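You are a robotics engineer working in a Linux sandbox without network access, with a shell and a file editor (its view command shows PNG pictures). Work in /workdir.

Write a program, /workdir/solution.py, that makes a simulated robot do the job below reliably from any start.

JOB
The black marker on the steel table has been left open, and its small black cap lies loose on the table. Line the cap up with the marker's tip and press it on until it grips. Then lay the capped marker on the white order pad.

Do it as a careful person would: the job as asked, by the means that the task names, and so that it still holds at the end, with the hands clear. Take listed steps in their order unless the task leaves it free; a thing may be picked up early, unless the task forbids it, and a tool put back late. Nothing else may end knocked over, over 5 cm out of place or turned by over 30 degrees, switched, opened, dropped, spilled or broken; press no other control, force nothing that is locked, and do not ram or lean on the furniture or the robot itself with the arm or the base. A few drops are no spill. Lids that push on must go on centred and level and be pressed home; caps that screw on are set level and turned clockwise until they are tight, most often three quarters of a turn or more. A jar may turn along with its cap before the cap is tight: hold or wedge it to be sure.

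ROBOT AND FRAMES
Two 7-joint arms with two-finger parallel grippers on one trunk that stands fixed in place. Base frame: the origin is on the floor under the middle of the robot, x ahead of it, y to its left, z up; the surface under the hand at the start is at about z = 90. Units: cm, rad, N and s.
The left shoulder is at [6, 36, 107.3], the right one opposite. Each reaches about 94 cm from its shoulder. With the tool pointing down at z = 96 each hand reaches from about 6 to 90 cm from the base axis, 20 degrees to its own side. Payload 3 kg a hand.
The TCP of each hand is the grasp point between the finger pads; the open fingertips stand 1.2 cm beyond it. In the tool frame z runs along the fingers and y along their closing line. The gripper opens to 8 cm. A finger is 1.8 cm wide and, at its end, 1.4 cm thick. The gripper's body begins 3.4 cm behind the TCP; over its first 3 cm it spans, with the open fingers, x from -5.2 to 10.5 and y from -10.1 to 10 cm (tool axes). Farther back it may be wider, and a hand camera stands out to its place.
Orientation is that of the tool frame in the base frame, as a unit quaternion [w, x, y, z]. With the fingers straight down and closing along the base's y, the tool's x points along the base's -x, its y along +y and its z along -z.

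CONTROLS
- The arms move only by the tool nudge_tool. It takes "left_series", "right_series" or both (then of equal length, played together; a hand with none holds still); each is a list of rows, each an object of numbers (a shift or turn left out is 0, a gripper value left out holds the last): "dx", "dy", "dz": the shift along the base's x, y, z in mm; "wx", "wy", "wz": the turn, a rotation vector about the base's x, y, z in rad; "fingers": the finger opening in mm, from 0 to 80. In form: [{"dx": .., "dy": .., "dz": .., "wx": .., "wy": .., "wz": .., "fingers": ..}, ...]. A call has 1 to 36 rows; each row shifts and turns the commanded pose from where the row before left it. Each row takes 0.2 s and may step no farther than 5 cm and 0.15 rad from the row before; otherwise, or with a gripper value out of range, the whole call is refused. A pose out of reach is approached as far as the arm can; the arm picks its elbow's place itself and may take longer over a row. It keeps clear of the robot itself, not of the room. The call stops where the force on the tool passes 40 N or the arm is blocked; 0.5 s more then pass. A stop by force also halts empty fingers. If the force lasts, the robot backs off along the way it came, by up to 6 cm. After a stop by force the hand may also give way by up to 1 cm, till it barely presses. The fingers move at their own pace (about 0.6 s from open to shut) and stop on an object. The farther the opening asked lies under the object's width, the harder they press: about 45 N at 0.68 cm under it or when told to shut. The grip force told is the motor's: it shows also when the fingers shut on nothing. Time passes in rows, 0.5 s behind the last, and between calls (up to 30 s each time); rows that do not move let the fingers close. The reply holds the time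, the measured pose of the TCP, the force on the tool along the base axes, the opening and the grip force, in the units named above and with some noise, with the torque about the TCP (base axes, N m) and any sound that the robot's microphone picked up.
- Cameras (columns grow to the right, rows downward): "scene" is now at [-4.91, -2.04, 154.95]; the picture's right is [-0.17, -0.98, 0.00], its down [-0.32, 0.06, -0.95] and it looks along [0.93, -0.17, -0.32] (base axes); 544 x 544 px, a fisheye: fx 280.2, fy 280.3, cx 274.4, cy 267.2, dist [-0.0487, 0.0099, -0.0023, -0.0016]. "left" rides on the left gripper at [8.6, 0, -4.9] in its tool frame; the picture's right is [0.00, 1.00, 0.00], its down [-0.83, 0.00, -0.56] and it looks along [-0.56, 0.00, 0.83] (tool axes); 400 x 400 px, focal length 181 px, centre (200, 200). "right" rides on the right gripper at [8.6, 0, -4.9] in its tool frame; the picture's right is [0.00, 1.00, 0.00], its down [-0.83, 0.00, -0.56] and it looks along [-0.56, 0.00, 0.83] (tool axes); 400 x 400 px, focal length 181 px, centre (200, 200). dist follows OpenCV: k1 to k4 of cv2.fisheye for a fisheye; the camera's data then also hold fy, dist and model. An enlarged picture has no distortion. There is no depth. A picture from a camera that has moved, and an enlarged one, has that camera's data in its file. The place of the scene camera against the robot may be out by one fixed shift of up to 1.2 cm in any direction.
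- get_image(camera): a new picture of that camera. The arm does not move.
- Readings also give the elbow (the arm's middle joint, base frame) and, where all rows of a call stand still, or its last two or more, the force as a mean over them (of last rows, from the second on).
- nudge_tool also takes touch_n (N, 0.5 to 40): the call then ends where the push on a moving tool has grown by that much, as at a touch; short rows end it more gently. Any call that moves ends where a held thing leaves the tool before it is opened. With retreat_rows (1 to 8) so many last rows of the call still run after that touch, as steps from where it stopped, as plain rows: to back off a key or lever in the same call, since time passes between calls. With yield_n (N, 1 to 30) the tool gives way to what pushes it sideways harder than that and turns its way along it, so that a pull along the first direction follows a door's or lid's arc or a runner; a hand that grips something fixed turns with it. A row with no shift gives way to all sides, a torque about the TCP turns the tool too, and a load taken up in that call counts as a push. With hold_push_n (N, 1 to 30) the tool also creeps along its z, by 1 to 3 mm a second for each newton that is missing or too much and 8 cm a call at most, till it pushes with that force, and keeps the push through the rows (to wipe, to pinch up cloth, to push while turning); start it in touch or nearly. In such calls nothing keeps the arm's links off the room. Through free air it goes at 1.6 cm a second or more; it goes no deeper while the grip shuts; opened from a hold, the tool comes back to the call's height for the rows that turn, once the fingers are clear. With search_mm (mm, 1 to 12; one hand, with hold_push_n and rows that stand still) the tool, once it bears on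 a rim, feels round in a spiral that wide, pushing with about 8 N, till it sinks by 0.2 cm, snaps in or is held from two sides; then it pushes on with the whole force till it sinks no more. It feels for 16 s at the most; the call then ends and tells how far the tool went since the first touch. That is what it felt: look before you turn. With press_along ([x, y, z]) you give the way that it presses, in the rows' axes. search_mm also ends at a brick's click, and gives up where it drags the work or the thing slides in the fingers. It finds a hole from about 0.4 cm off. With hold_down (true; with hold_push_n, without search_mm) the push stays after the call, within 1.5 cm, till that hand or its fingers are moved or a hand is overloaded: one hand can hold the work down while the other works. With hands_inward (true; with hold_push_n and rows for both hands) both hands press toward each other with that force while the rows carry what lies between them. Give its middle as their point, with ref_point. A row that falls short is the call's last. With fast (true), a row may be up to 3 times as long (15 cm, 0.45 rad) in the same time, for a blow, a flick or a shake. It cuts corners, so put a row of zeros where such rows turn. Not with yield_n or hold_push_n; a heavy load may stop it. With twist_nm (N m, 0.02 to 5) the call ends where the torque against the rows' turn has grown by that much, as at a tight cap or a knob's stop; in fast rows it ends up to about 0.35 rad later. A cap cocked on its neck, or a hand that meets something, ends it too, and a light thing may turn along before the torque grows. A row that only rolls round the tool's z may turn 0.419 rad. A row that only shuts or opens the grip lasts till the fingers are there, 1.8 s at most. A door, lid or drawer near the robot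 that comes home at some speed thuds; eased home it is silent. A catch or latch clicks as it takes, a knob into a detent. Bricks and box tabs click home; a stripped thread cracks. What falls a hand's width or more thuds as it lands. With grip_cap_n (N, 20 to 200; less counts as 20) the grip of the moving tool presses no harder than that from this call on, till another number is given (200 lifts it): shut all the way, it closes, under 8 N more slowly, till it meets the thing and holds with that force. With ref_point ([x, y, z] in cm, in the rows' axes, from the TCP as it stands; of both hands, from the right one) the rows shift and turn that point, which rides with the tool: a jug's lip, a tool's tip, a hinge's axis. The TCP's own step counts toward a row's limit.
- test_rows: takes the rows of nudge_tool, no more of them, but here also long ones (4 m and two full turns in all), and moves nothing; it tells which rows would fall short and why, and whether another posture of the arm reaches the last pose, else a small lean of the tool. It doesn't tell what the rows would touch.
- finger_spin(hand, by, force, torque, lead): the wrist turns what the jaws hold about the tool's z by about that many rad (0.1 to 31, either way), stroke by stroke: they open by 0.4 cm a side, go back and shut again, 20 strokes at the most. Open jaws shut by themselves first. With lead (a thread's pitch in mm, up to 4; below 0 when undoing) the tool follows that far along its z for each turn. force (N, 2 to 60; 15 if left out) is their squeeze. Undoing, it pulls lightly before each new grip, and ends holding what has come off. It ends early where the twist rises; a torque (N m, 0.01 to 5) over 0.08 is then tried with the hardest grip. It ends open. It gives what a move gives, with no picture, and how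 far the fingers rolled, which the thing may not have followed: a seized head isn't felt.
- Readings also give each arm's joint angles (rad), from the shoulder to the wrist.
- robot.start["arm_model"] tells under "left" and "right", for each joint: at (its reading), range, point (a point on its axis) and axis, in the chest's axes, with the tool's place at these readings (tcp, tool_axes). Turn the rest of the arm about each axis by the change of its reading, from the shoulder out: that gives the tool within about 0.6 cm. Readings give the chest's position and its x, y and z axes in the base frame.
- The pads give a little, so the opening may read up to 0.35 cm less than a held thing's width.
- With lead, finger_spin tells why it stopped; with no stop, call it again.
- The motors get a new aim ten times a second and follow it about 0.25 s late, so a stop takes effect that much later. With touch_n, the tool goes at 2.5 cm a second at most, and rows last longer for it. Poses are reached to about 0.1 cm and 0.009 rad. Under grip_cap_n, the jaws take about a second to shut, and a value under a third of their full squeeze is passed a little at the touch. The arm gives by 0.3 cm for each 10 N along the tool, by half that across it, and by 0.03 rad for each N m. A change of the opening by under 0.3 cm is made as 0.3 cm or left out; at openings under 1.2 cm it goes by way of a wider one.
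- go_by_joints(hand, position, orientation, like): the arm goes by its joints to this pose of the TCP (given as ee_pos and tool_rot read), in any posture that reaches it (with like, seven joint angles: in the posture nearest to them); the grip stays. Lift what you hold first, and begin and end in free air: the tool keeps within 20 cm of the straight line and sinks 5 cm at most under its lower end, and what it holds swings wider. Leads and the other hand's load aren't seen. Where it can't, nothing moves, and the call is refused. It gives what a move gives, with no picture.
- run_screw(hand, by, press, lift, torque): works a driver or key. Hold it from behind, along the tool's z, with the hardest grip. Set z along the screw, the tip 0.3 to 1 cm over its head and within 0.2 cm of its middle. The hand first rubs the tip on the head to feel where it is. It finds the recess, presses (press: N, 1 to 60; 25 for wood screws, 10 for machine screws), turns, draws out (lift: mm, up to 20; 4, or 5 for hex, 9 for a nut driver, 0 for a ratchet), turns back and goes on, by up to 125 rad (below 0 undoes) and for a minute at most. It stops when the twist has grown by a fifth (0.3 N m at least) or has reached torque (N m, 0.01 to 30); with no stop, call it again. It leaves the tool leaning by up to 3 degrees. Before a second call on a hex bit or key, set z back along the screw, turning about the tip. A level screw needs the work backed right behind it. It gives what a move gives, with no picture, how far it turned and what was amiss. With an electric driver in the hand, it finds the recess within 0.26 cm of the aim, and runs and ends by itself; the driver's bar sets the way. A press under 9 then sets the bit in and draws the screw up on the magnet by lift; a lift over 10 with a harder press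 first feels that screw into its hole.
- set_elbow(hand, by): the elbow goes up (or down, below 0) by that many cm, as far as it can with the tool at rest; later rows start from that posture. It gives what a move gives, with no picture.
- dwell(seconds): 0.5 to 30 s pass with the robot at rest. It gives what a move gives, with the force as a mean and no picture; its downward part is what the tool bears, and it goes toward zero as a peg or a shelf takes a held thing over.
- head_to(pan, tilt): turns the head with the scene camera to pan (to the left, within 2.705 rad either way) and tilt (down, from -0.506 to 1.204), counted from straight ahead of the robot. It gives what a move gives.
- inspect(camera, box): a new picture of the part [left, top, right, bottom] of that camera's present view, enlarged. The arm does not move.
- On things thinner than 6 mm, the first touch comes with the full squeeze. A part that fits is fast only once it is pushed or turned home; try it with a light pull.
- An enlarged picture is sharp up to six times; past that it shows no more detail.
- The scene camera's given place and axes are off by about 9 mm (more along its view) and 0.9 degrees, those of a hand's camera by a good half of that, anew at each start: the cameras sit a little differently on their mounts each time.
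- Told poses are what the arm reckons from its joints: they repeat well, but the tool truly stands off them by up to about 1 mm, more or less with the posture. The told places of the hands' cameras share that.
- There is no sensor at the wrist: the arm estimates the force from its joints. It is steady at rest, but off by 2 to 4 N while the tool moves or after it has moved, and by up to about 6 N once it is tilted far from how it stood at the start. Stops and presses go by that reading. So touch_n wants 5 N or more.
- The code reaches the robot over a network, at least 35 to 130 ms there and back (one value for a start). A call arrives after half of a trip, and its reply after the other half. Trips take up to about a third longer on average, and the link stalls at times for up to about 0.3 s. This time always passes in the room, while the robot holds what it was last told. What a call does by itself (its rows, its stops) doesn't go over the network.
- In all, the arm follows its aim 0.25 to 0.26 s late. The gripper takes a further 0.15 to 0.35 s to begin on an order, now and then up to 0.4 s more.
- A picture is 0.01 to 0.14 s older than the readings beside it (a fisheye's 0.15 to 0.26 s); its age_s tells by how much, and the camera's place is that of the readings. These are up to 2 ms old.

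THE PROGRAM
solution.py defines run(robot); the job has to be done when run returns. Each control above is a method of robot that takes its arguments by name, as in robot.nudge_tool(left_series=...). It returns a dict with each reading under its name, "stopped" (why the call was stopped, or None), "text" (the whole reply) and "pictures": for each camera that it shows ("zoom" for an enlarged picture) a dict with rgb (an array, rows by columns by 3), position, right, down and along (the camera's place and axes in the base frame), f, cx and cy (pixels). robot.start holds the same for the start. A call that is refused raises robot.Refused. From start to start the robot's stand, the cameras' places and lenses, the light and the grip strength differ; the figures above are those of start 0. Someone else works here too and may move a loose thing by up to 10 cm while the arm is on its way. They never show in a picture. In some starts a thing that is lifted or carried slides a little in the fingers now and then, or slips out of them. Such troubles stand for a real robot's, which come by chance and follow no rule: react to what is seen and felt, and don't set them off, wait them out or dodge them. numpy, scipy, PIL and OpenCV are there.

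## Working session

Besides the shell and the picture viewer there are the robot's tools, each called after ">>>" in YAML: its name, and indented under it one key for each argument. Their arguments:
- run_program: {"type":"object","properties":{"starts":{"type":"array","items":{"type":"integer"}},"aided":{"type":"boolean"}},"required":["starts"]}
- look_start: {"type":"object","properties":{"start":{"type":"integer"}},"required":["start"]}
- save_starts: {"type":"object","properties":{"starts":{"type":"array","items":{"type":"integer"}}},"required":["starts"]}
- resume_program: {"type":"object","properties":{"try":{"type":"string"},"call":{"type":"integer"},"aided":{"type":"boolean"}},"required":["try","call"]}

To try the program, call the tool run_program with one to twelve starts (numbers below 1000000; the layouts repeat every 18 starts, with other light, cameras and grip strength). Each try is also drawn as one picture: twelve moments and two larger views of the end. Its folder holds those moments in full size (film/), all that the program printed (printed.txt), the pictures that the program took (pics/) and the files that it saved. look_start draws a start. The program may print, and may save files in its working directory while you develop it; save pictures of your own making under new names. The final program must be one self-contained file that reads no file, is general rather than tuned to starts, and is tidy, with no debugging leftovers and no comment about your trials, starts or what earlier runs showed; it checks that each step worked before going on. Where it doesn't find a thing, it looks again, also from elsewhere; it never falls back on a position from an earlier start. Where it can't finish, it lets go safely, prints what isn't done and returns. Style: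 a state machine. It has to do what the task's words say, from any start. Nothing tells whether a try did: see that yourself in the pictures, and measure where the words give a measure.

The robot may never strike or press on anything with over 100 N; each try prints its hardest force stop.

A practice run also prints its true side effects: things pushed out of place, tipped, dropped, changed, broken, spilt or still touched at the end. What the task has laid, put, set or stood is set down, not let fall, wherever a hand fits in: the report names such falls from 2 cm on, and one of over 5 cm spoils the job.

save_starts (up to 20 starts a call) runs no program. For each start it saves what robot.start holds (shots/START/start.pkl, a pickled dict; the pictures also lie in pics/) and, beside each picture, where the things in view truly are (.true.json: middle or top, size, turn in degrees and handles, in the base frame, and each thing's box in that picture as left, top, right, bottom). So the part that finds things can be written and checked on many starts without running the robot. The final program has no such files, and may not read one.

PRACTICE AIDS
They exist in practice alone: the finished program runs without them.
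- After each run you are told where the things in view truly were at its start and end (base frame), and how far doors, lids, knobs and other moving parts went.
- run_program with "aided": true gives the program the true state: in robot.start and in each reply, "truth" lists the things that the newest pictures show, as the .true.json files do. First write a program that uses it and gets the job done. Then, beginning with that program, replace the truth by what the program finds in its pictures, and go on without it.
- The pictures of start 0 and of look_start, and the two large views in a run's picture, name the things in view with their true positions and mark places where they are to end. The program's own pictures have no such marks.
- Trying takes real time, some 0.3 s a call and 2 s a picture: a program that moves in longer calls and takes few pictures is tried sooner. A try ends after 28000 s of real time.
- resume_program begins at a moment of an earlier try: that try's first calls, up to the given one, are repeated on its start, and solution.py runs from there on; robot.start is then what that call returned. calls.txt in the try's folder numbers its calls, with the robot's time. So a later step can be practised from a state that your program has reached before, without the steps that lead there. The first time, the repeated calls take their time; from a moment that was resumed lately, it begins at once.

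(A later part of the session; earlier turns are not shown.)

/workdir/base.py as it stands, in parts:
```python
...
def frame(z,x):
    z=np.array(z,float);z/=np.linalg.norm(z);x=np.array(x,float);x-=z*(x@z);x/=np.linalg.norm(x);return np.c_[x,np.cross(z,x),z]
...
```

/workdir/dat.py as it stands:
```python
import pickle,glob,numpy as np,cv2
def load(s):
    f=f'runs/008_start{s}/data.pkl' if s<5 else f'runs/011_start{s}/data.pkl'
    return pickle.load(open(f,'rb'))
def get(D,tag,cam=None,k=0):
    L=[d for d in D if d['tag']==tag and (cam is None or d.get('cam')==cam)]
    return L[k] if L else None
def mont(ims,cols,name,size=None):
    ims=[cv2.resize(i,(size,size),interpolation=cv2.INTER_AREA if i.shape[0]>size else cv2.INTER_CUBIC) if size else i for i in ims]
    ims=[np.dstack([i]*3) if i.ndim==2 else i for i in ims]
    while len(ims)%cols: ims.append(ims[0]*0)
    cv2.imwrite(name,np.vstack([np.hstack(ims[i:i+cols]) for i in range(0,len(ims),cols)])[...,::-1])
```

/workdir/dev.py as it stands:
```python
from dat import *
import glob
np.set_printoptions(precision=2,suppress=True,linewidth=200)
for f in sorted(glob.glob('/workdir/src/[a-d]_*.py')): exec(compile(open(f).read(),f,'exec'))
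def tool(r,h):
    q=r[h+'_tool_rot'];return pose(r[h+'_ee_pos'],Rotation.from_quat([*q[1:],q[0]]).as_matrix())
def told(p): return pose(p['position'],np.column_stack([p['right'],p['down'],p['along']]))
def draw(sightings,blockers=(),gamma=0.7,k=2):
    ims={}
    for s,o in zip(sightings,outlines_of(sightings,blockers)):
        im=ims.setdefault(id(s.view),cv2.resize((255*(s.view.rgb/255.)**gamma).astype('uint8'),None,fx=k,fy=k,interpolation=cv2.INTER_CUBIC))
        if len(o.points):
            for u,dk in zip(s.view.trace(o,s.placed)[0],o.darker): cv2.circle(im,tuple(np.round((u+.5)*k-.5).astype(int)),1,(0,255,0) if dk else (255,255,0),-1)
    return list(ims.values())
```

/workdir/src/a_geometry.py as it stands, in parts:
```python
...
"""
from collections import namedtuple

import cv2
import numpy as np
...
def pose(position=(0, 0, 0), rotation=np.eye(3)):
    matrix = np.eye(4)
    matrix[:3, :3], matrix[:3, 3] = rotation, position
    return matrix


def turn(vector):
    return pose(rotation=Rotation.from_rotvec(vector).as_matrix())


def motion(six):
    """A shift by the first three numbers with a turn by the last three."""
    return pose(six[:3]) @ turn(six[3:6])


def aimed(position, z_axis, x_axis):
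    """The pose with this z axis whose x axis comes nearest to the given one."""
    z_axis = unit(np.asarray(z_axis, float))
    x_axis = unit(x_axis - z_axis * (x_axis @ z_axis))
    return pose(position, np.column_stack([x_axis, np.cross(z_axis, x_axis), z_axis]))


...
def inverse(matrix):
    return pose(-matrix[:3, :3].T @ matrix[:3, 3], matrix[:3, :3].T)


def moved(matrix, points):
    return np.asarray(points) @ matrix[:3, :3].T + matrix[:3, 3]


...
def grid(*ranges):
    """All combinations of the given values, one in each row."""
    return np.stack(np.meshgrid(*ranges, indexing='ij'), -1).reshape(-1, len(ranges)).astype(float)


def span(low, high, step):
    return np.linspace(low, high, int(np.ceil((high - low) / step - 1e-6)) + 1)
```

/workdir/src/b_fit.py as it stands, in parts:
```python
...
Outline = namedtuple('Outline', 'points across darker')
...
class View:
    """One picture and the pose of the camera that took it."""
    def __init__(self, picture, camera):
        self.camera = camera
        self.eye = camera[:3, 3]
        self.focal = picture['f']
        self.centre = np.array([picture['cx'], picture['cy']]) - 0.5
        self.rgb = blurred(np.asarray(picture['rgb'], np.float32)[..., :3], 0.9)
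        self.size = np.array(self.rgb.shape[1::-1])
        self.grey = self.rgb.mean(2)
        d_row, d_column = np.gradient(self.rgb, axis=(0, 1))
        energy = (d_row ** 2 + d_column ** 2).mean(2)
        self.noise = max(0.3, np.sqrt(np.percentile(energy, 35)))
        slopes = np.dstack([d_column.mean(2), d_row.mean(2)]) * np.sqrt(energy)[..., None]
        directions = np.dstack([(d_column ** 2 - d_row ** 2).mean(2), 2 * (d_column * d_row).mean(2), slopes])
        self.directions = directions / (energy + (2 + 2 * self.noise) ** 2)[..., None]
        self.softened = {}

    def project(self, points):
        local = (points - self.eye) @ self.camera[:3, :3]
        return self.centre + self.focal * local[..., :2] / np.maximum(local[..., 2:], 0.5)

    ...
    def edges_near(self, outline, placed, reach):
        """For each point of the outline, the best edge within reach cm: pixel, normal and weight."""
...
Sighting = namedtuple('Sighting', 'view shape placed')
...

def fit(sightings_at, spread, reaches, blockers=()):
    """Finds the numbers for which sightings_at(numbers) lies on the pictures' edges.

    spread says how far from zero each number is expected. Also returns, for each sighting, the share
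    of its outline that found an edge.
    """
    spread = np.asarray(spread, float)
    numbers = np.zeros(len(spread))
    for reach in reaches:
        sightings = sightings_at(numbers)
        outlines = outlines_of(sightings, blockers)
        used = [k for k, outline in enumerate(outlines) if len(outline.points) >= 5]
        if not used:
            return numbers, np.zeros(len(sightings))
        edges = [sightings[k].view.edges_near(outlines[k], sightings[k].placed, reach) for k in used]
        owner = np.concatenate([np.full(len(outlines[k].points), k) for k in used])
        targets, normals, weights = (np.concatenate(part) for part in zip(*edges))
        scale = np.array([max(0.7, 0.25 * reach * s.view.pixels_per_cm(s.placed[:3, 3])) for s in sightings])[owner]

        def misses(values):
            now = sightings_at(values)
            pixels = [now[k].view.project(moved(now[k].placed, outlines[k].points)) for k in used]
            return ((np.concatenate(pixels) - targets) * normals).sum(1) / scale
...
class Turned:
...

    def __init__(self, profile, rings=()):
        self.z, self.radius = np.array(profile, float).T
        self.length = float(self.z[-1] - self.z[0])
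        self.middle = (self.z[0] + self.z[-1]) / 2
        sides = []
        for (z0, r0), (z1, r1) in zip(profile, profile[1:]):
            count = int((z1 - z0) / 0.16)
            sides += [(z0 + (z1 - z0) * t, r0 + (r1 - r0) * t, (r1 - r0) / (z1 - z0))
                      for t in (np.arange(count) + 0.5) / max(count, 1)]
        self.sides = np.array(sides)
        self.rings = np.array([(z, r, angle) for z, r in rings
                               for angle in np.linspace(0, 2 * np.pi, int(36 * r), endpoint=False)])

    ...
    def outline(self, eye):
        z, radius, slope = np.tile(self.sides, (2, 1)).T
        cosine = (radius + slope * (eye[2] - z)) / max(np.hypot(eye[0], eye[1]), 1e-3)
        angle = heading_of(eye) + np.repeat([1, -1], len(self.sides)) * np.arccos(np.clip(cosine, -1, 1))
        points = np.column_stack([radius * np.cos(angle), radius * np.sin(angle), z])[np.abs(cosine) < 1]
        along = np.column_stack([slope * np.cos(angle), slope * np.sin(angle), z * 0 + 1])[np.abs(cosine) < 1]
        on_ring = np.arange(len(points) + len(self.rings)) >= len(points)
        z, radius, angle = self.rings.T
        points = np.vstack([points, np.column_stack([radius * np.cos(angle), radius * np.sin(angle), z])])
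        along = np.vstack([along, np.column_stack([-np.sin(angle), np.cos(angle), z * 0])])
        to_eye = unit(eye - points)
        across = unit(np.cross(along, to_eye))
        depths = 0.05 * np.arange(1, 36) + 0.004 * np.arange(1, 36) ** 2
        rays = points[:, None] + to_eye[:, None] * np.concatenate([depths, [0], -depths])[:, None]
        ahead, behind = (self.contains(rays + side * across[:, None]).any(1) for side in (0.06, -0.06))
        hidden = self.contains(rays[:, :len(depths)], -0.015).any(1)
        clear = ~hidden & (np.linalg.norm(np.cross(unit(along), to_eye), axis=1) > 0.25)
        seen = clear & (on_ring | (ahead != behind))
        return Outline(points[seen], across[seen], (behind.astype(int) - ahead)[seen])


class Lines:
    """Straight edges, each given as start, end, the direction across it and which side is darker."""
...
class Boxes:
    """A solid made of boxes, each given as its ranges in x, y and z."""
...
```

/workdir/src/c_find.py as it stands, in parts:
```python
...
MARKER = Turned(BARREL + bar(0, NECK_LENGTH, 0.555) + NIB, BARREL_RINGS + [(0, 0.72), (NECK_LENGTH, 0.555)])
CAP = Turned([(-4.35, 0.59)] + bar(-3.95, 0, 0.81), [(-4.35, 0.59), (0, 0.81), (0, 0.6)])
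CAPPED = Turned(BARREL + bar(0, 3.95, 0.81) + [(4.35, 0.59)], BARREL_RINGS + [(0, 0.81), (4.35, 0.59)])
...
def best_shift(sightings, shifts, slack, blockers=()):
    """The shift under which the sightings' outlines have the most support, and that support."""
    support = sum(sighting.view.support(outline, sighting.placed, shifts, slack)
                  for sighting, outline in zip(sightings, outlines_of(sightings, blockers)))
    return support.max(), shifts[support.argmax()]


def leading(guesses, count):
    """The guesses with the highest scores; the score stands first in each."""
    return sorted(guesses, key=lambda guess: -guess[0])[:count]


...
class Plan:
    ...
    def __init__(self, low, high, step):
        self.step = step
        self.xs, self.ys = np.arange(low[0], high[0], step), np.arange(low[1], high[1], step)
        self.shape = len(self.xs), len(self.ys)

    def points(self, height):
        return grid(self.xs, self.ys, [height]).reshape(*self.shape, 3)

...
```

View /tmp/a.png

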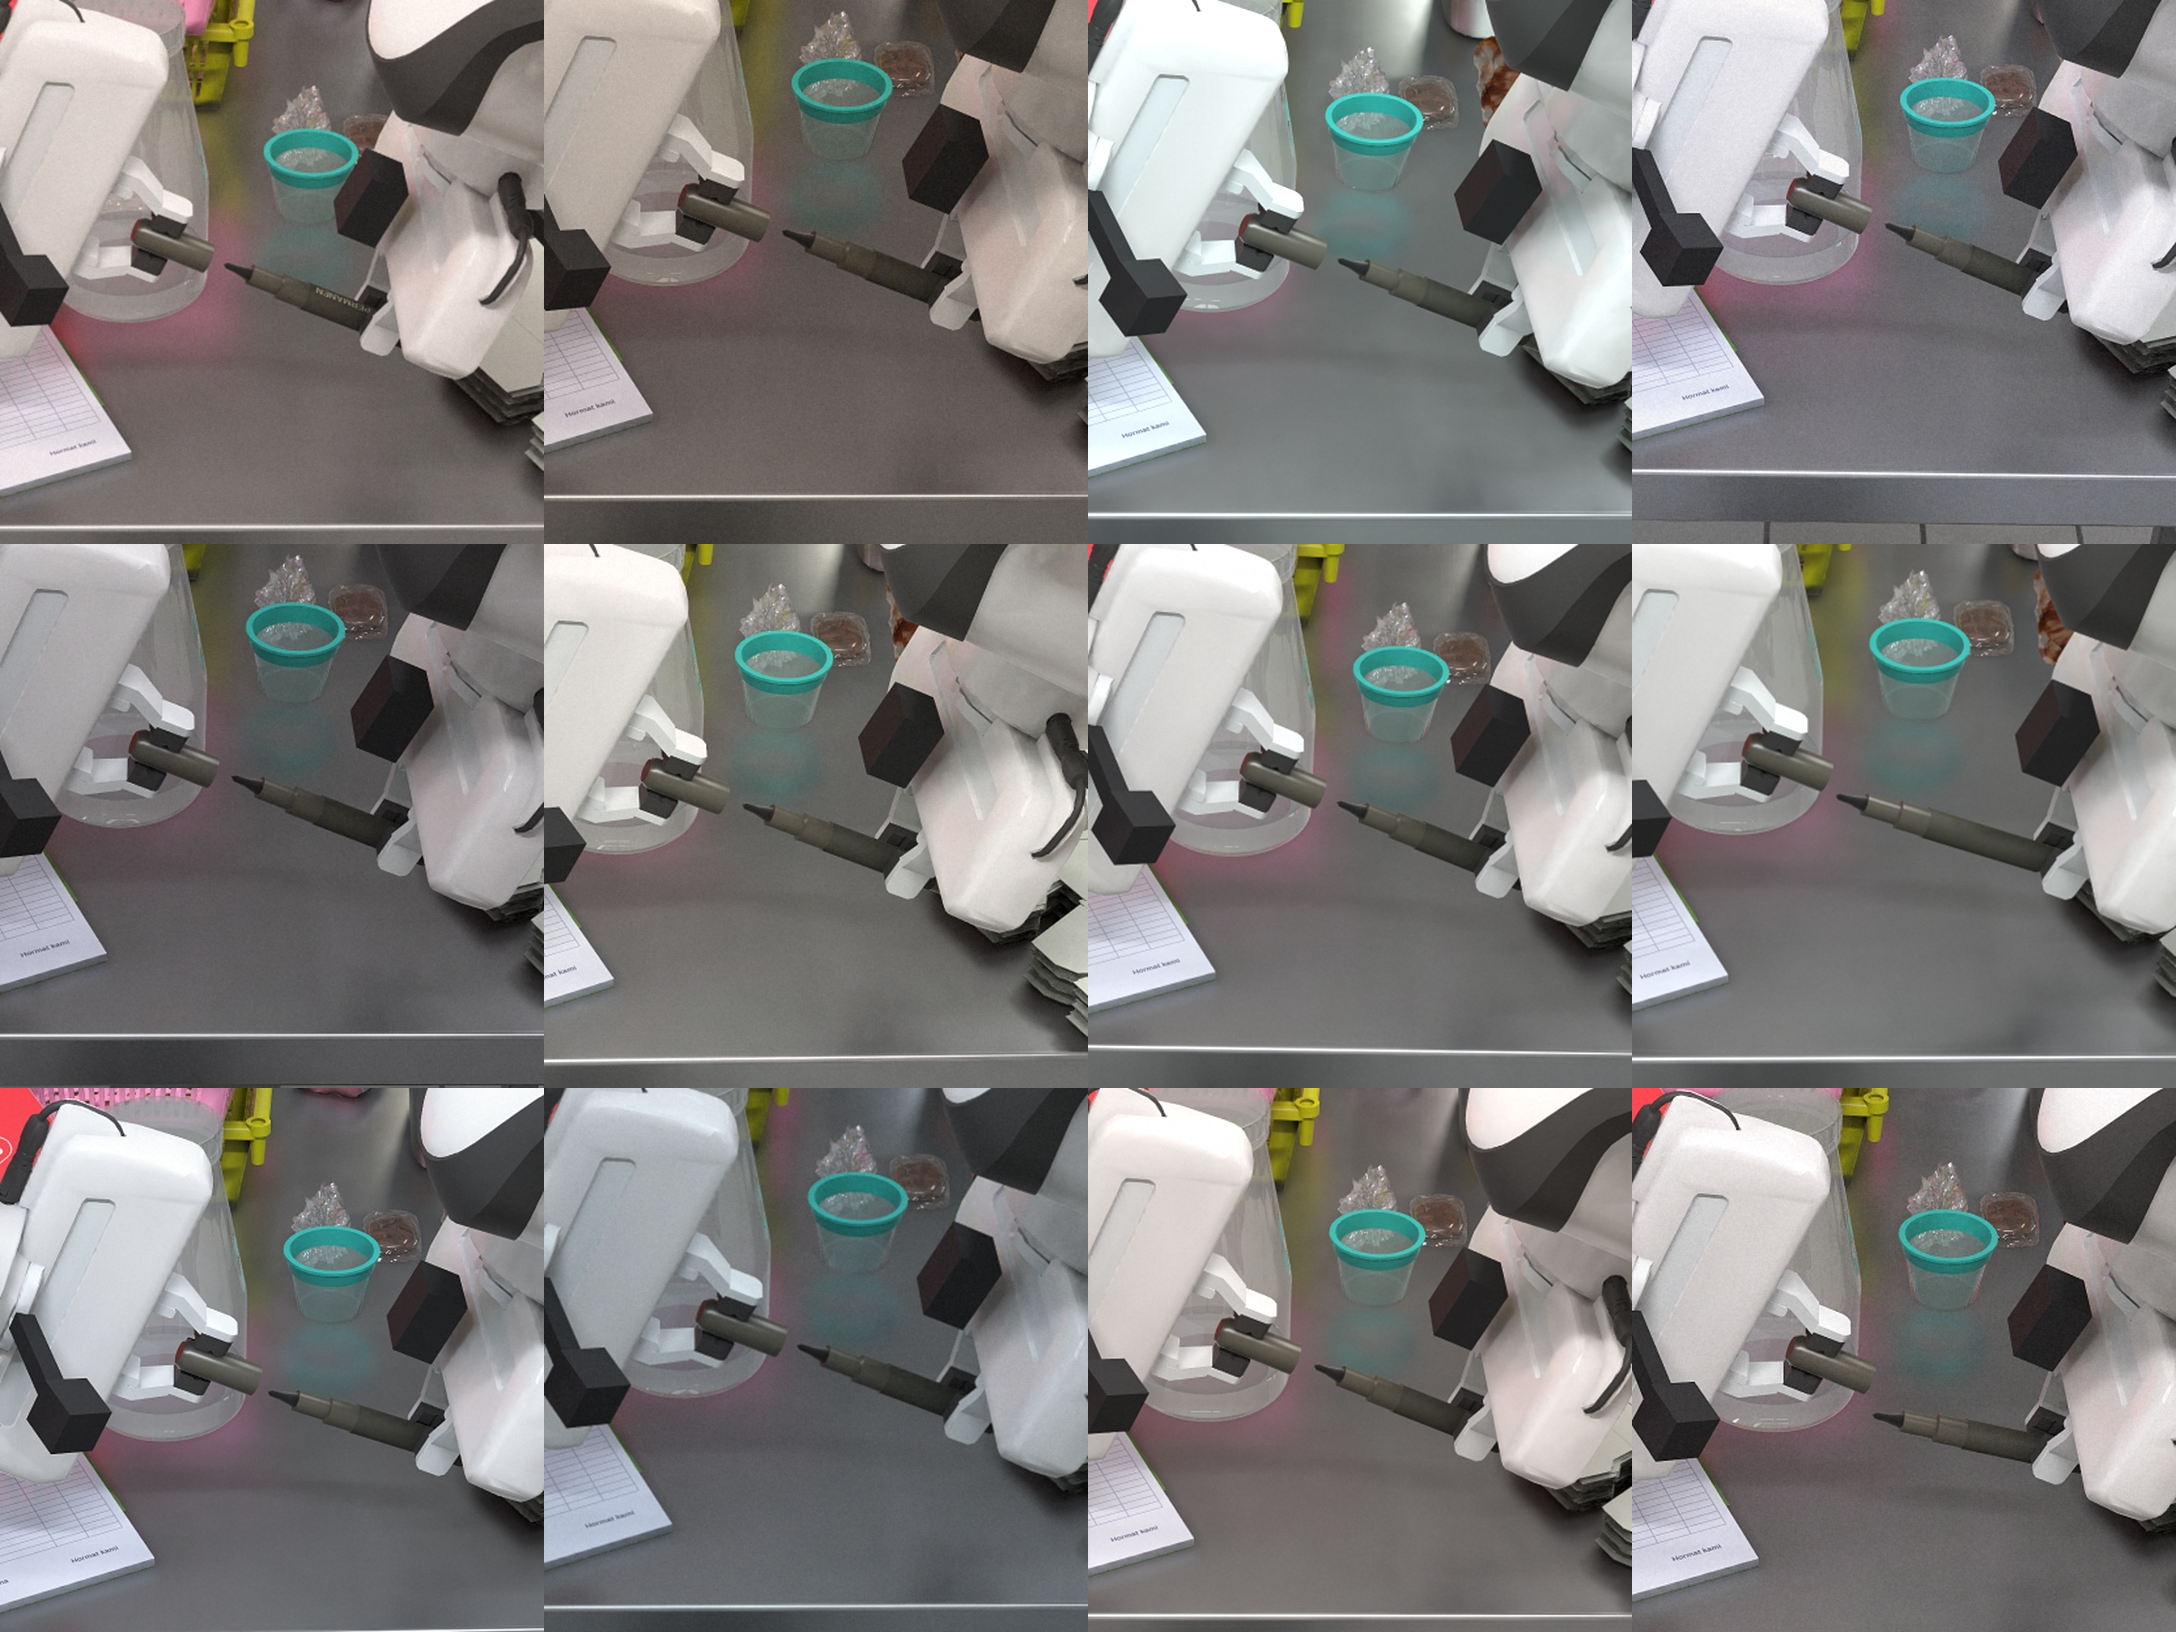

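```bash
cd /workdir; python - <<'E'
import re
p='src/b_fit.py';s=open(p).read()
s=s.replace('''    def __init__(self, profile, rings=()):
        self.z, self.radius = np.array(profile, float).T
''','''    def __init__(self, profile, rings, bore=0.0):
        self.z, self.radius = np.array(profile, float).T
        self.bore = bore
        rings = rings + [(self.z[-1], bore)]
''')
s=s.replace('''        seen = clear & (on_ring | (ahead != behind))
        return Outline(points[seen], across[seen], (behind.astype(int) - ahead)[seen])
''','''        seen = clear & (on_ring | (ahead != behind))
        on_bore = on_ring & np.isclose(np.hypot(*points.T[:2]), self.bore)
        darker = np.where(on_bore, np.sign((across * points)[:, :2].sum(1)), behind.astype(int) - ahead)
        return Outline(points[seen], across[seen], darker[seen])
''')
s=s.replace('''int(36 * r), endpoint''','''int((72 if r == bore else 36) * r), endpoint''')
s=s.replace('''        self.camera = camera
        self.eye = camera[:3, 3]
''','''        self.camera = camera
''')
s=s.replace('''    def project(self, points):''','''    @property
    def eye(self):
        return self.camera[:3, 3]

    def project(self, points):''')
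open(p,'w').write(s)
p='src/c_find.py';s=open(p).read()
s=s.replace("[(-4.35, 0.59), (0, 0.81), (0, 0.6)])","[(-4.35, 0.59), (0, 0.81)], bore=0.6)")
open(p,'w').write(s)
E
cat > src/d_held.py <<'E'
Hold = namedtuple('Hold', 'shape grip')
Hold.__doc__ = """A held part and its pose in the tool frame."""


def fingers(opening):
    def both(x, y, z):
        return [[x, sorted(side * (opening / 2 + np.array(y))), z] for side in (1, -1)]
    return both((-0.9, 0.9), (0, 1.4), (-1, 1.1)) + both((-1.05, 1.05), (0.6, 2.7), (-3.4, -0.7))


def search_hold(views, tool, hold, blockers, play):
    """Roughly where a held part sits: between the pads it can slide, by up to play cm, and pivot."""
    along, slack = hold.grip[:3, 2], max(0.04, play / 20)
    steps = grid(span(-play, play, slack), span(-0.2, 0.2, 0.1), span(-play / 2, play / 2, slack))
    shifts = steps @ np.array([along, Y, np.cross(along, Y)]) @ tool[:3, :3].T
    guesses = []
    for pivot in span(-0.25 * play, 0.25 * play, 0.25 / hold.shape.length):
        grip = turn(pivot * Y) @ hold.grip
        support, shift = best_shift([Sighting(view, hold.shape, tool @ grip) for view in views], shifts, slack, blockers)
        guesses.append((support - 0.3 * abs(pivot) / hold.shape.length, pose(shift @ tool[:3, :3]) @ grip))
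    return hold._replace(grip=leading(guesses, 1)[0][1])


def register(view, parts, blockers):
    """Shifts a view's camera sideways so that parts whose poses are known lie on their pictures."""
    for radius, slack in ((4.5, 0.15), (0.5, 0.04)):
        shifts = grid(*[span(-radius, radius, slack)] * 2) @ view.camera[:3, :2].T
        shift = best_shift([Sighting(view, *part) for part in parts], shifts, slack, blockers)[1]
        view.camera = pose(-shift) @ view.camera


def fit_holds(views, tools, holds, blockers):
    """Exactly where the held parts sit, and how much of each outline each view bears out."""
    middle = pose(np.mean([(tool @ hold.grip)[:3, 3] for tool, hold in zip(tools, holds)], axis=0))

    def holds_at(numbers):
        return [hold._replace(grip=motion(six) @ hold.grip) for hold, six in zip(holds, numbers.reshape(-1, 6))]

    def sightings_at(numbers):
        frames = [middle @ pose(rotation=view.camera[:3, :3]) for view in views]
        errors = [frame @ motion(six) @ inverse(frame) for frame, six in zip(frames, numbers.reshape(-1, 6)[len(holds):])]
        return [Sighting(view, hold.shape, error @ tool @ hold.grip)
                for view, error in zip(views, errors) for tool, hold in zip(tools, holds_at(numbers))]

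    spread = [0.3, 0.12, 0.3, 0.008, 0.04, 0.008] * len(holds)
    for view in views:
        distance = np.linalg.norm(view.eye - middle[:3, 3])
        spread += [0.12, 0.12, 0.012 * distance] + [0.002 + 0.00015 * distance] * 3
    numbers, shares = fit(sightings_at, spread, (0.2, 0.15, 0.1, 0.07, 0.05, 0.04, 0.03), blockers)
    return holds_at(numbers), shares.reshape(len(views), -1), sightings_at(numbers)
E
cat > t_held.py <<'E'
from dev import *
import time,sys
CAL=pickle.load(open('cal.pkl','rb'));ims=[]
a,e=np.radians(90),np.radians(25);d=np.array([0,np.cos(e),np.sin(e)]);up=np.array([0,-np.sin(e),np.cos(e)]);side=np.cross(up,d);M=np.array([d,up,side])
for s in range(1,17):
    D=load(s)
    if get(D,'midL') is None: continue
    mi=get(D,'markin',k=-1);gg=-(inverse(tool(mi['r'],'right'))@np.r_[mi['truth']['marker']['centre'],1])[0]
    holds=[Hold(CAP,pose([0,0,3.3])),Hold(MARKER,aimed([-gg+MARKER.middle,0,.65],-X,Z))]
    for tag,play in (('pre',1.5),('mid',0.4)):
        ds=[get(D,tag+c) for c in 'LRS'];T=[tool(ds[0]['r'],h) for h in ('left','right')]
        V=[View(x['pic'],t@CAL[s,h]) for x,t,h in zip(ds,T,('left','right'))]+[View(ds[2]['pic'],told(ds[2]['pic']))]
        bl=[(Boxes(fingers(w)+[[(-2.6,2.6),(-10,10),(-10,-3.6)]]),t) for w,t in zip((1.75,1.55),T)];t0=time.time()
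        holds[1]=search_hold(V[:2],T[1],holds[1],bl+[(CAP,T[0]@holds[0].grip)],play)
        register(V[2],[(h.shape,t@h.grip) for h,t in zip(holds,T)],bl)
        holds[0]=search_hold(V,T[0],holds[0],bl+[(MARKER,T[1]@holds[1].grip)],play/2)
        holds,sh,S=fit_holds(V,T,holds,bl)
        C,K=[t@h.grip for t,h in zip(T,holds)]
        neck=moved(K,1.8*Z);off=neck-C[:3,3];off-=K[:3,2]*(off@K[:3,2])
        tr={**ds[0]['truth'],**ds[1]['truth']}
        print(s,tag,sh.ravel(),'gap %.2f'%((C[:3,3]-K[:3,3])@K[:3,2]),'off',(M@off)[1:],'ang',np.degrees(M@(C[:3,2]+K[:3,2]))[1:].round(1),'kdir',np.degrees(M@K[:3,2])[1:].round(1),'err',M@(moved(K,MARKER.middle*Z)-tr['marker']['centre']),M@(moved(C,CAP.middle*Z)-tr['marker cap']['centre']),round(time.time()-t0,1))
        if str(s) in sys.argv: ims+=draw(S,bl)
    P=[x for x in D if x['tag']=='poke']
    if P: 
        O=[(0,0)]+[(r*np.cos(t),r*np.sin(t)) for r,n in ((.09,6),(.18,12),(.27,18)) for t in np.arange(n)*2*np.pi/n]
        print('    pokes',len(P),np.array(O[len(P)-1]),round(P[-1]['F'],1))
if ims: mont(ims,3,'/tmp/a.png',560)
E
python t_held.py 6
```

```text
1 pre [0.89 0.85 0.93 0.74 0.86 0.78] gap 4.33 off [-0.1  -0.16] ang [-0.5 -1.7] kdir [-0.2 -0.1] err [-0.02  0.02 -0.04] [-0.02  0.05  0.08] 5.0
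1 mid [0.81 0.85 0.8  0.72 0.74 0.75] gap 2.24 off [-0.09 -0.1 ] ang [-0.   0.3] kdir [0.1 0. ] err [-0.01  0.02 -0.03] [-0.04  0.    0.06] 0.9
2 pre [0.87 0.75 0.41 0.79 0.67 0.78] gap 4.12 off [0.12 0.1 ] ang [0.1 3.2] kdir [0.1 0.4] err [ 0.14 -0.04  0.07] [-0.11 -0.05 -0.09] 5.4
2 mid [0.8  0.89 0.54 0.77 0.87 0.6 ] gap 1.85 off [0.07 0.11] ang [-0.1  2.2] kdir [0.1 0.3] err [ 0.23 -0.01  0.07] [-0.15 -0.1  -0.09] 0.8
3 pre [0.9  0.82 0.9  0.74 0.87 0.89] gap 4.31 off [ 0.07 -0.08] ang [0.5 2. ] kdir [-0.3  0.2] err [ 0.08 -0.04  0.05] [ 0.02 -0.09  0.09] 4.5
3 mid [0.86 0.89 0.94 0.79 0.92 0.86] gap 2.15 off [-0.07 -0.11] ang [0.7 1.6] kdir [-0.4  0.2] err [ 0.06 -0.02  0.05] [-0.01 -0.06  0.13] 0.8
4 pre [0.7  0.83 0.31 0.59 0.76 0.78] gap 4.29 off [ 0.11 -0.02] ang [-0.1 -1.2] kdir [-0.   0.1] err [ 0.22  0.02 -0.01] [ 0.01 -0.05 -0.03] 4.8
4 mid [0.82 0.88 0.38 0.71 0.84 0.72] gap 1.81 off [0.07 0.13] ang [ 0.  -0.7] kdir [0.1 0. ] err [ 0.33 -0.01 -0.  ] [-0.04 -0.01 -0.1 ] 0.9
5 pre [0.92 0.81 0.89 0.7  0.9  0.84] gap 4.36 off [ 0.1  -0.11] ang [0.1 1.2] kdir [-0.1 -0.4] err [0.1  0.06 0.01] [-0.05 -0.03  0.01] 5.0
5 mid [0.73 0.8  0.88 0.65 0.7  0.87] gap 2.01 off [-0.02 -0.12] ang [ 0.  -0.5] kdir [-0.2 -0.7] err [0.13 0.02 0.03] [-0.08 -0.01  0.07] 0.9
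    pokes 1 [0 0] -2.2
6 pre [0.94 0.81 0.87 0.72 0.92 0.87] gap 4.46 off [ 0.04 -0.12] ang [-0.5  0.1] kdir [-0.4  0.1] err [ 0.11  0.02 -0.05] [-0.03  0.02  0.08] 4.8
6 mid [0.8  0.86 0.77 0.71 0.83 0.81] gap 2.06 off [-0.04 -0.13] ang [-0.4 -0.1] kdir [-0.4 -0.3] err [ 0.11  0.01 -0.05] [-0.05 -0.01  0.05] 0.7
    pokes 6 [-0.05 -0.08] -1.3
7 pre [0.92 0.81 0.81 0.71 0.89 0.79] gap 4.36 off [-0.06  0.02] ang [-0.5 -0. ] kdir [-0.2 -0. ] err [ 0.08 -0.03 -0.1 ] [-0.06  0.05 -0.02] 4.6
7 mid [0.79 0.79 0.82 0.72 0.91 0.76] gap 2.15 off [-0.07 -0.12] ang [-0.5  0.1] kdir [-0.2 -0.3] err [ 0.08  0.01 -0.11] [-0.09  0.09 -0.04] 0.8
    pokes 6 [-0.05 -0.08] 0.2
8 pre [0.67 0.86 0.88 0.31 0.7  0.8 ] gap 4.01 off [-0.97  0.08] ang [-4.3 -2.3] kdir [-4.5 -0.4] err [0.27 0.07 0.15] [0.06 0.05 0.1 ] 4.6
8 mid [0.77 0.8  0.82 0.12 0.63 0.8 ] gap 2.87 off [-0.57  0.19] ang [-4.8 -2.7] kdir [-5.3 -0.2] err [0.36 0.04 0.17] [0.04 0.   0.16] 0.8
    pokes 18 [ 0.09 -0.16] 0.1
10 pre [0.79 0.86 0.94 0.82 0.83 0.92] gap 4.33 off [-0.69 -0.42] ang [-3.9  0.2] kdir [-3.6 -0.3] err [ 0.16 -0.04  0.07] [ 0.1  -0.05  0.02] 4.5
10 mid [0.61 0.86 0.32 0.69 0.75 0.81] gap 2.11 off [-0.27 -0.2 ] ang [-3.9  0.4] kdir [-3.6  0.2] err [0.24 0.01 0.06] [0.17 0.01 0.37] 0.8
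    pokes 13 [-0.16  0.09] -1.7
11 pre [0.94 0.78 0.32 0.6  0.76 0.84] gap 4.17 off [-0.   -0.04] ang [-0.4 -0.5] kdir [-0.5 -0.3] err [ 0.04 -0.   -0.  ] [-0.08 -0.03 -0.1 ] 4.7
11 mid [0.79 0.8  0.42 0.56 0.88 0.73] gap 1.91 off [-0.08  0.09] ang [-0.3 -0.5] kdir [-0.3 -0.7] err [ 0.16 -0.05 -0.01] [-0.25  0.01 -0.16] 0.9
    pokes 1 [0 0] 0.1
12 pre [0.91 0.83 0.85 0.78 0.85 0.83] gap 4.45 off [-0.   -0.14] ang [0.2 0.8] kdir [-0.2 -0.4] err [0.09 0.   0.  ] [-0.01 -0.09  0.05] 4.7
12 mid [0.75 0.85 0.83 0.7  0.89 0.68] gap 1.96 off [ 0.04 -0.08] ang [ 0.2 -0.4] kdir [-0.  -0.5] err [ 0.17 -0.04 -0.  ] [-0.05 -0.03  0.03] 0.8
    pokes 2 [0.09 0.  ] -1.1
15 pre [0.88 0.72 0.27 0.77 0.76 0.79] gap 3.99 off [-2.13 -0.01] ang [-11.1   1.5] kdir [-11.2  -0.2] err [0.22 0.03 0.01] [-0.04 -0.01 -0.07] 4.8
15 mid [0.78 0.73 0.43 0.55 0.74 0.8 ] gap 1.99 off [-1.06 -0.08] ang [-11.3   0.4] kdir [-11.5  -0.7] err [0.14 0.08 0.03] [ 0.01  0.03 -0.09] 0.8
    pokes 11 [0.   0.18] -2.5
16 pre [0.92 0.84 0.79 0.66 0.8  0.86] gap 4.32 off [-0.96 -0.06] ang [-3.8  4.3] kdir [-4.4  0.1] err [0.08 0.08 0.07] [-0.05  0.03 -0.02] 4.4
16 mid [0.76 0.86 0.78 0.59 0.77 0.83] gap 2.98 off [-0.59  0.05] ang [-4.5  1.9] kdir [-4.9 -0. ] err [ 0.11  0.   -0.04] [-0.09  0.02  0.04] 0.8
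    pokes 14 [-0.18  0.  ] 0.4
```

View /tmp/a.png

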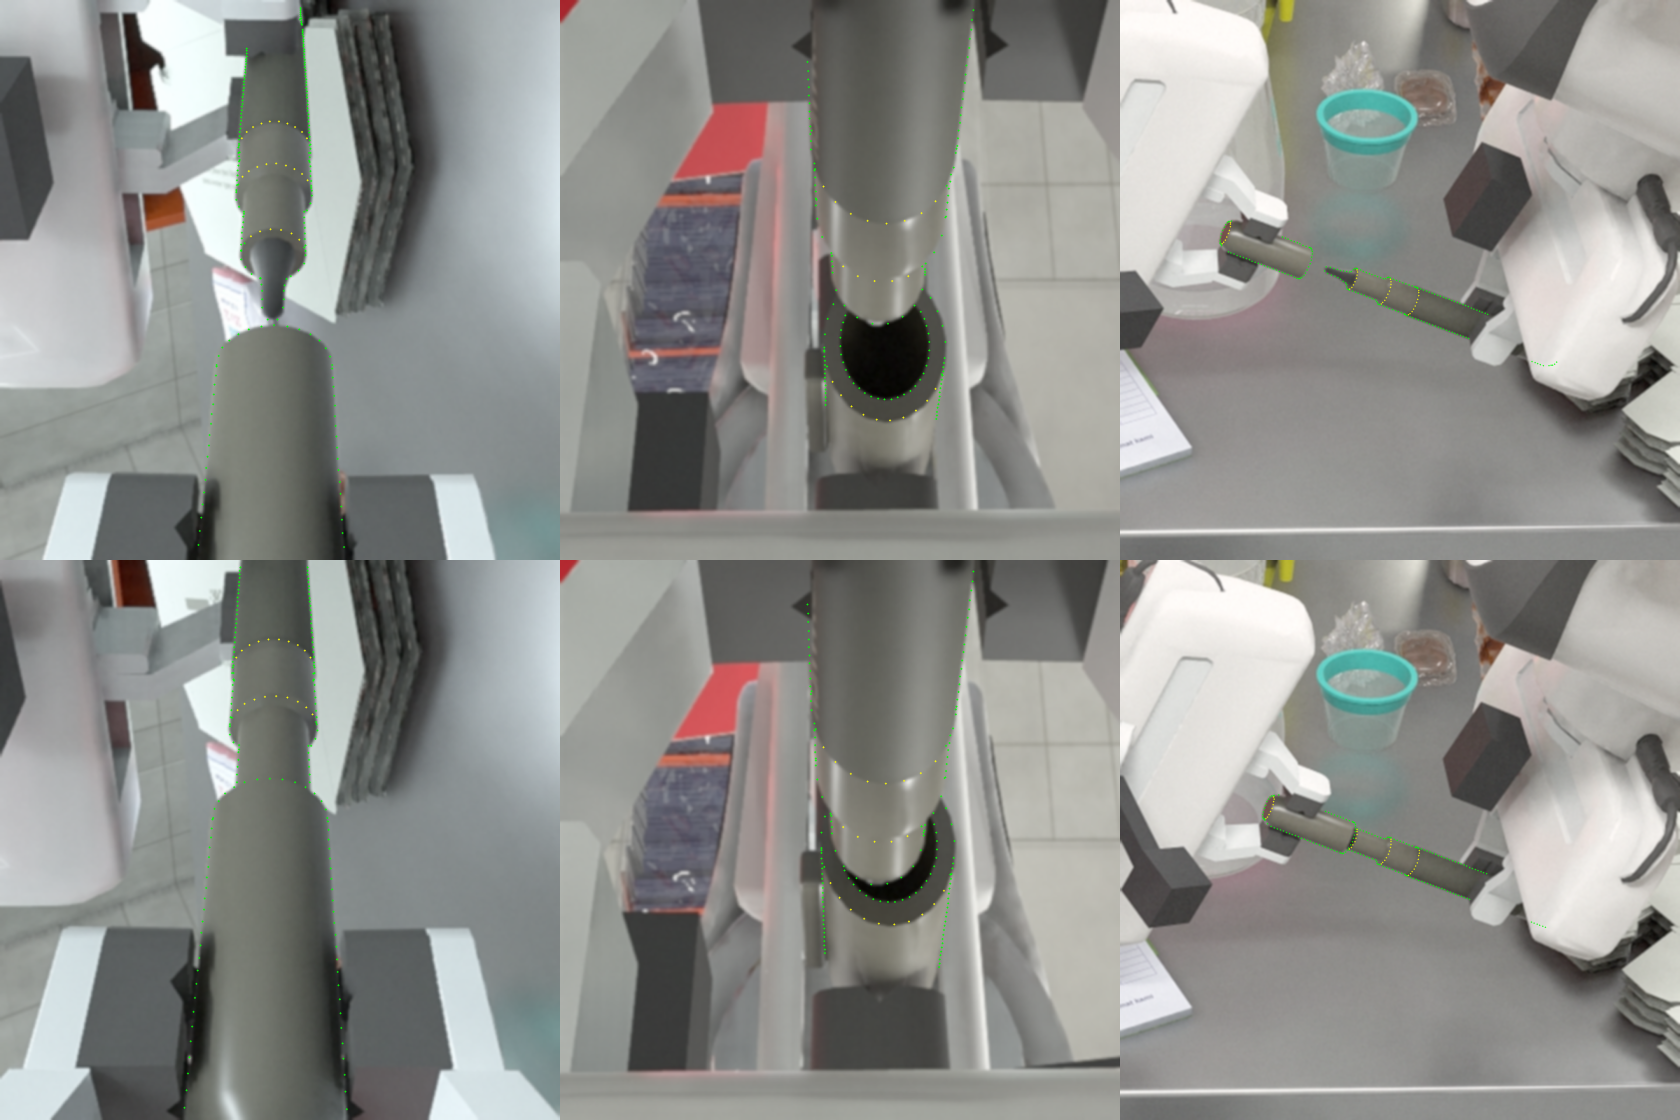

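```bash
cd /workdir; python - <<'E'
p='src/b_fit.py';s=open(p).read()
s=s.replace('''def fit(sightings_at, spread, reaches, blockers=()):
    """Finds the numbers for which sightings_at(numbers) lies on the pictures' edges.

    spread says how far from zero each number is expected. Also returns, for each sighting, the share
    of its outline that found an edge.
    """''','''def edges_of(sighting, outline, reach, leap):
    """The edges that belong to an outline, which may first leap as a whole by up to leap cm."""
    view, _, placed = sighting
    if not leap:
        return view.edges_near(outline, placed, reach)
    sight = aimed((0, 0, 0), placed[:3, 3] - view.eye, view.camera[:3, 0])
    shifts = moved(sight, grid(span(-leap, leap, 0.035), span(-leap, leap, 0.035), [0]))
    return view.edges_near(outline, pose(shifts[view.support(outline, placed, shifts, 0.04).argmax()]) @ placed, 0.1)


def fit(sightings_at, spread, reaches, blockers=(), leaps=()):
    """Finds the numbers for which sightings_at(numbers) lies on the pictures' edges.

    spread says how far from zero each number is expected; reaches and leaps say how far edges are
    sought in each round. Also returns, for each sighting, the share of its outline that found an edge.
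    """''')
s=s.replace("    for reach in reaches:\n        sightings =","    for reach, leap in zip_longest(reaches, leaps):\n        sightings =")
s=s.replace("edges = [sightings[k].view.edges_near(outlines[k], sightings[k].placed, reach) for k in used]","edges = [edges_of(sightings[k], outlines[k], reach, leap) for k in used]")
open(p,'w').write(s)
p='src/a_geometry.py';s=open(p).read()
s=s.replace("from collections import namedtuple\n","from collections import namedtuple\nfrom itertools import zip_longest\n")
open(p,'w').write(s)
p='src/d_held.py';s=open(p).read()
s=s.replace("(0.2, 0.15, 0.1, 0.07, 0.05, 0.04, 0.03), blockers)","(0.3, 0.2, 0.12, 0.07, 0.05, 0.04, 0.03), blockers, (0.4, 0.3, 0.15))")
open(p,'w').write(s)
E
python t_held.py 8 4
```

```text
1 pre [0.92 0.85 0.92 0.74 0.85 0.78] gap 4.33 off [-0.1  -0.16] ang [-0.5 -1.4] kdir [-0.2 -0.1] err [-0.02  0.02 -0.04] [-0.02  0.06  0.07] 5.2
1 mid [0.81 0.85 0.8  0.74 0.79 0.75] gap 2.24 off [-0.09 -0.1 ] ang [-0.   0.2] kdir [0. 0.] err [-0.03  0.03 -0.03] [-0.06  0.01  0.06] 0.9
2 pre [0.66 0.76 0.65 0.8  0.69 0.86] gap 4.29 off [ 0.1 -0.1] ang [0.5 5.3] kdir [0.2 0.3] err [ 0.06 -0.02  0.04] [-0.03 -0.02 -0.01] 4.7
2 mid [0.8  0.75 0.48 0.47 0.78 0.86] gap 2.15 off [0.07 0.  ] ang [0.1 1. ] kdir [ 0.3 -0.6] err [0.14 0.02 0.08] [ 0.06 -0.04 -0.04] 0.8
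3 pre [0.9  0.82 0.9  0.73 0.87 0.89] gap 4.32 off [ 0.07 -0.08] ang [0.5 2. ] kdir [-0.3  0.2] err [ 0.08 -0.04  0.05] [ 0.02 -0.09  0.09] 4.5
3 mid [0.86 0.89 0.94 0.79 0.93 0.87] gap 2.15 off [-0.07 -0.11] ang [0.7 1.7] kdir [-0.4  0.2] err [ 0.06 -0.02  0.05] [-0.01 -0.06  0.13] 0.8
4 pre [0.7  0.83 0.97 0.77 0.88 0.78] gap 4.42 off [ 0.09 -0.16] ang [-0.1 -0.3] kdir [-0.1  0.2] err [ 0.17  0.04 -0.04] [ 0.09 -0.02  0.07] 4.4
4 mid [0.78 0.86 0.78 0.78 0.83 0.8 ] gap 2.06 off [ 0.05 -0.05] ang [ 0.2 -0.1] kdir [0.1 0.2] err [ 0.18  0.02 -0.06] [0.06 0.04 0.03] 0.8
5 pre [0.92 0.81 0.89 0.68 0.9  0.85] gap 4.36 off [ 0.1  -0.11] ang [0.1 1.1] kdir [-0.1 -0.4] err [0.1  0.06 0.01] [-0.05 -0.03  0.01] 4.6
5 mid [0.77 0.75 0.9  0.7  0.78 0.8 ] gap 2.09 off [-0.01 -0.11] ang [ 0.1 -0.6] kdir [-0.1 -0.4] err [ 0.04  0.04 -0.01] [-0.09  0.    0.07] 0.8
    pokes 1 [0 0] -2.2
6 pre [0.56 0.83 0.4  0.47 0.71 0.84] gap 4.58 off [ 0.01 -0.18] ang [-0.2 -4.3] kdir [-0.2  0.6] err [ 0.15  0.02 -0.05] [0.12 0.06 0.41] 4.7
6 mid [0.52 0.87 0.63 0.69 0.75 0.81] gap 2.19 off [-0.04 -0.12] ang [-0.4 -7.5] kdir [-0.5  0.1] err [ 0.08  0.04 -0.05] [ 0.03 -0.01  0.37] 0.9
    pokes 6 [-0.05 -0.08] -1.3
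7 pre [0.92 0.81 0.8  0.71 0.87 0.8 ] gap 4.36 off [-0.06  0.02] ang [-0.6 -0. ] kdir [-0.2 -0. ] err [ 0.08 -0.03 -0.1 ] [-0.07  0.05 -0.02] 4.6
7 mid [0.87 0.79 0.76 0.2  0.78 0.78] gap 2.00 off [-0.05  0.04] ang [-0.5 -0.6] kdir [-0.  -0.7] err [0.24 0.   0.02] [-0.08  0.08 -0.09] 0.8
    pokes 6 [-0.05 -0.08] 0.2
8 pre [0.71 0.87 0.92 0.73 0.84 0.84] gap 4.21 off [-1.01 -0.1 ] ang [-4.7 -0.3] kdir [-4.7 -0.2] err [0.08 0.07 0.04] [0.08 0.05 0.12] 4.5
8 mid [0.74 0.79 0.78 0.74 0.66 0.83] gap 3.11 off [-0.63 -0.02] ang [-4.9 -3.2] kdir [-5.4 -0.4] err [ 0.12  0.01 -0.04] [0.05 0.   0.15] 0.9
    pokes 18 [ 0.09 -0.16] 0.1
10 pre [0.79 0.86 0.94 0.82 0.83 0.92] gap 4.33 off [-0.69 -0.42] ang [-3.9  0.2] kdir [-3.6 -0.3] err [ 0.16 -0.04  0.07] [ 0.1  -0.05  0.02] 4.9
10 mid [0.8  0.86 0.44 0.6  0.76 0.77] gap 1.90 off [-0.18  0.22] ang [-3.3  3.3] kdir [-3.2  0.3] err [0.45 0.03 0.16] [ 0.17 -0.01 -0.04] 0.9
    pokes 13 [-0.16  0.09] -1.7
11 pre [0.89 0.77 0.44 0.69 0.9  0.82] gap 4.30 off [-0.   -0.21] ang [-0.4  0.8] kdir [-0.7 -0.1] err [ 0.01  0.03 -0.03] [ 0.02 -0.01  0.03] 4.5
11 mid [0.7  0.73 0.41 0.31 0.44 0.73] gap 2.13 off [-0.1   0.34] ang [-0.  -1.3] kdir [-0.3 -0.7] err [ 0.18 -0.03  0.16] [-0.01  0.04 -0.23] 0.8
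    pokes 1 [0 0] 0.1
12 pre [0.91 0.82 0.84 0.78 0.88 0.83] gap 4.45 off [-0.   -0.14] ang [0.2 0.8] kdir [-0.2 -0.4] err [0.09 0.   0.  ] [-0.01 -0.09  0.05] 4.7
12 mid [0.8  0.82 0.84 0.68 0.92 0.8 ] gap 2.10 off [ 0.04 -0.08] ang [ 0.3 -0.3] kdir [ 0.2 -0.2] err [ 0.04 -0.05 -0.03] [-0.04 -0.03  0.04] 0.8
    pokes 2 [0.09 0.  ] -1.1
15 pre [0.83 0.74 0.94 0.88 0.84 0.8 ] gap 4.13 off [-2.2  -0.16] ang [-10.9   2.2] kdir [-11.2  -0.2] err [ 0.13  0.02 -0.02] [0.02 0.03 0.02] 4.6
15 mid [0.73 0.72 0.66 0.85 0.78 0.83] gap 2.08 off [-1.08 -0.19] ang [-10.9   4. ] kdir [-11.1  -0.1] err [ 0.01  0.06 -0.01] [-0.03  0.06 -0.08] 0.8
    pokes 11 [0.   0.18] -2.5
16 pre [0.92 0.85 0.79 0.67 0.8  0.86] gap 4.32 off [-0.96 -0.06] ang [-3.8  4.3] kdir [-4.4  0.1] err [0.08 0.08 0.06] [-0.05  0.03 -0.02] 4.1
16 mid [0.76 0.87 0.82 0.6  0.76 0.83] gap 2.98 off [-0.59  0.05] ang [-4.5  2. ] kdir [-4.9  0. ] err [ 0.12 -0.   -0.04] [-0.08  0.02  0.04] 0.8
    pokes 14 [-0.18  0.  ] 0.4
```

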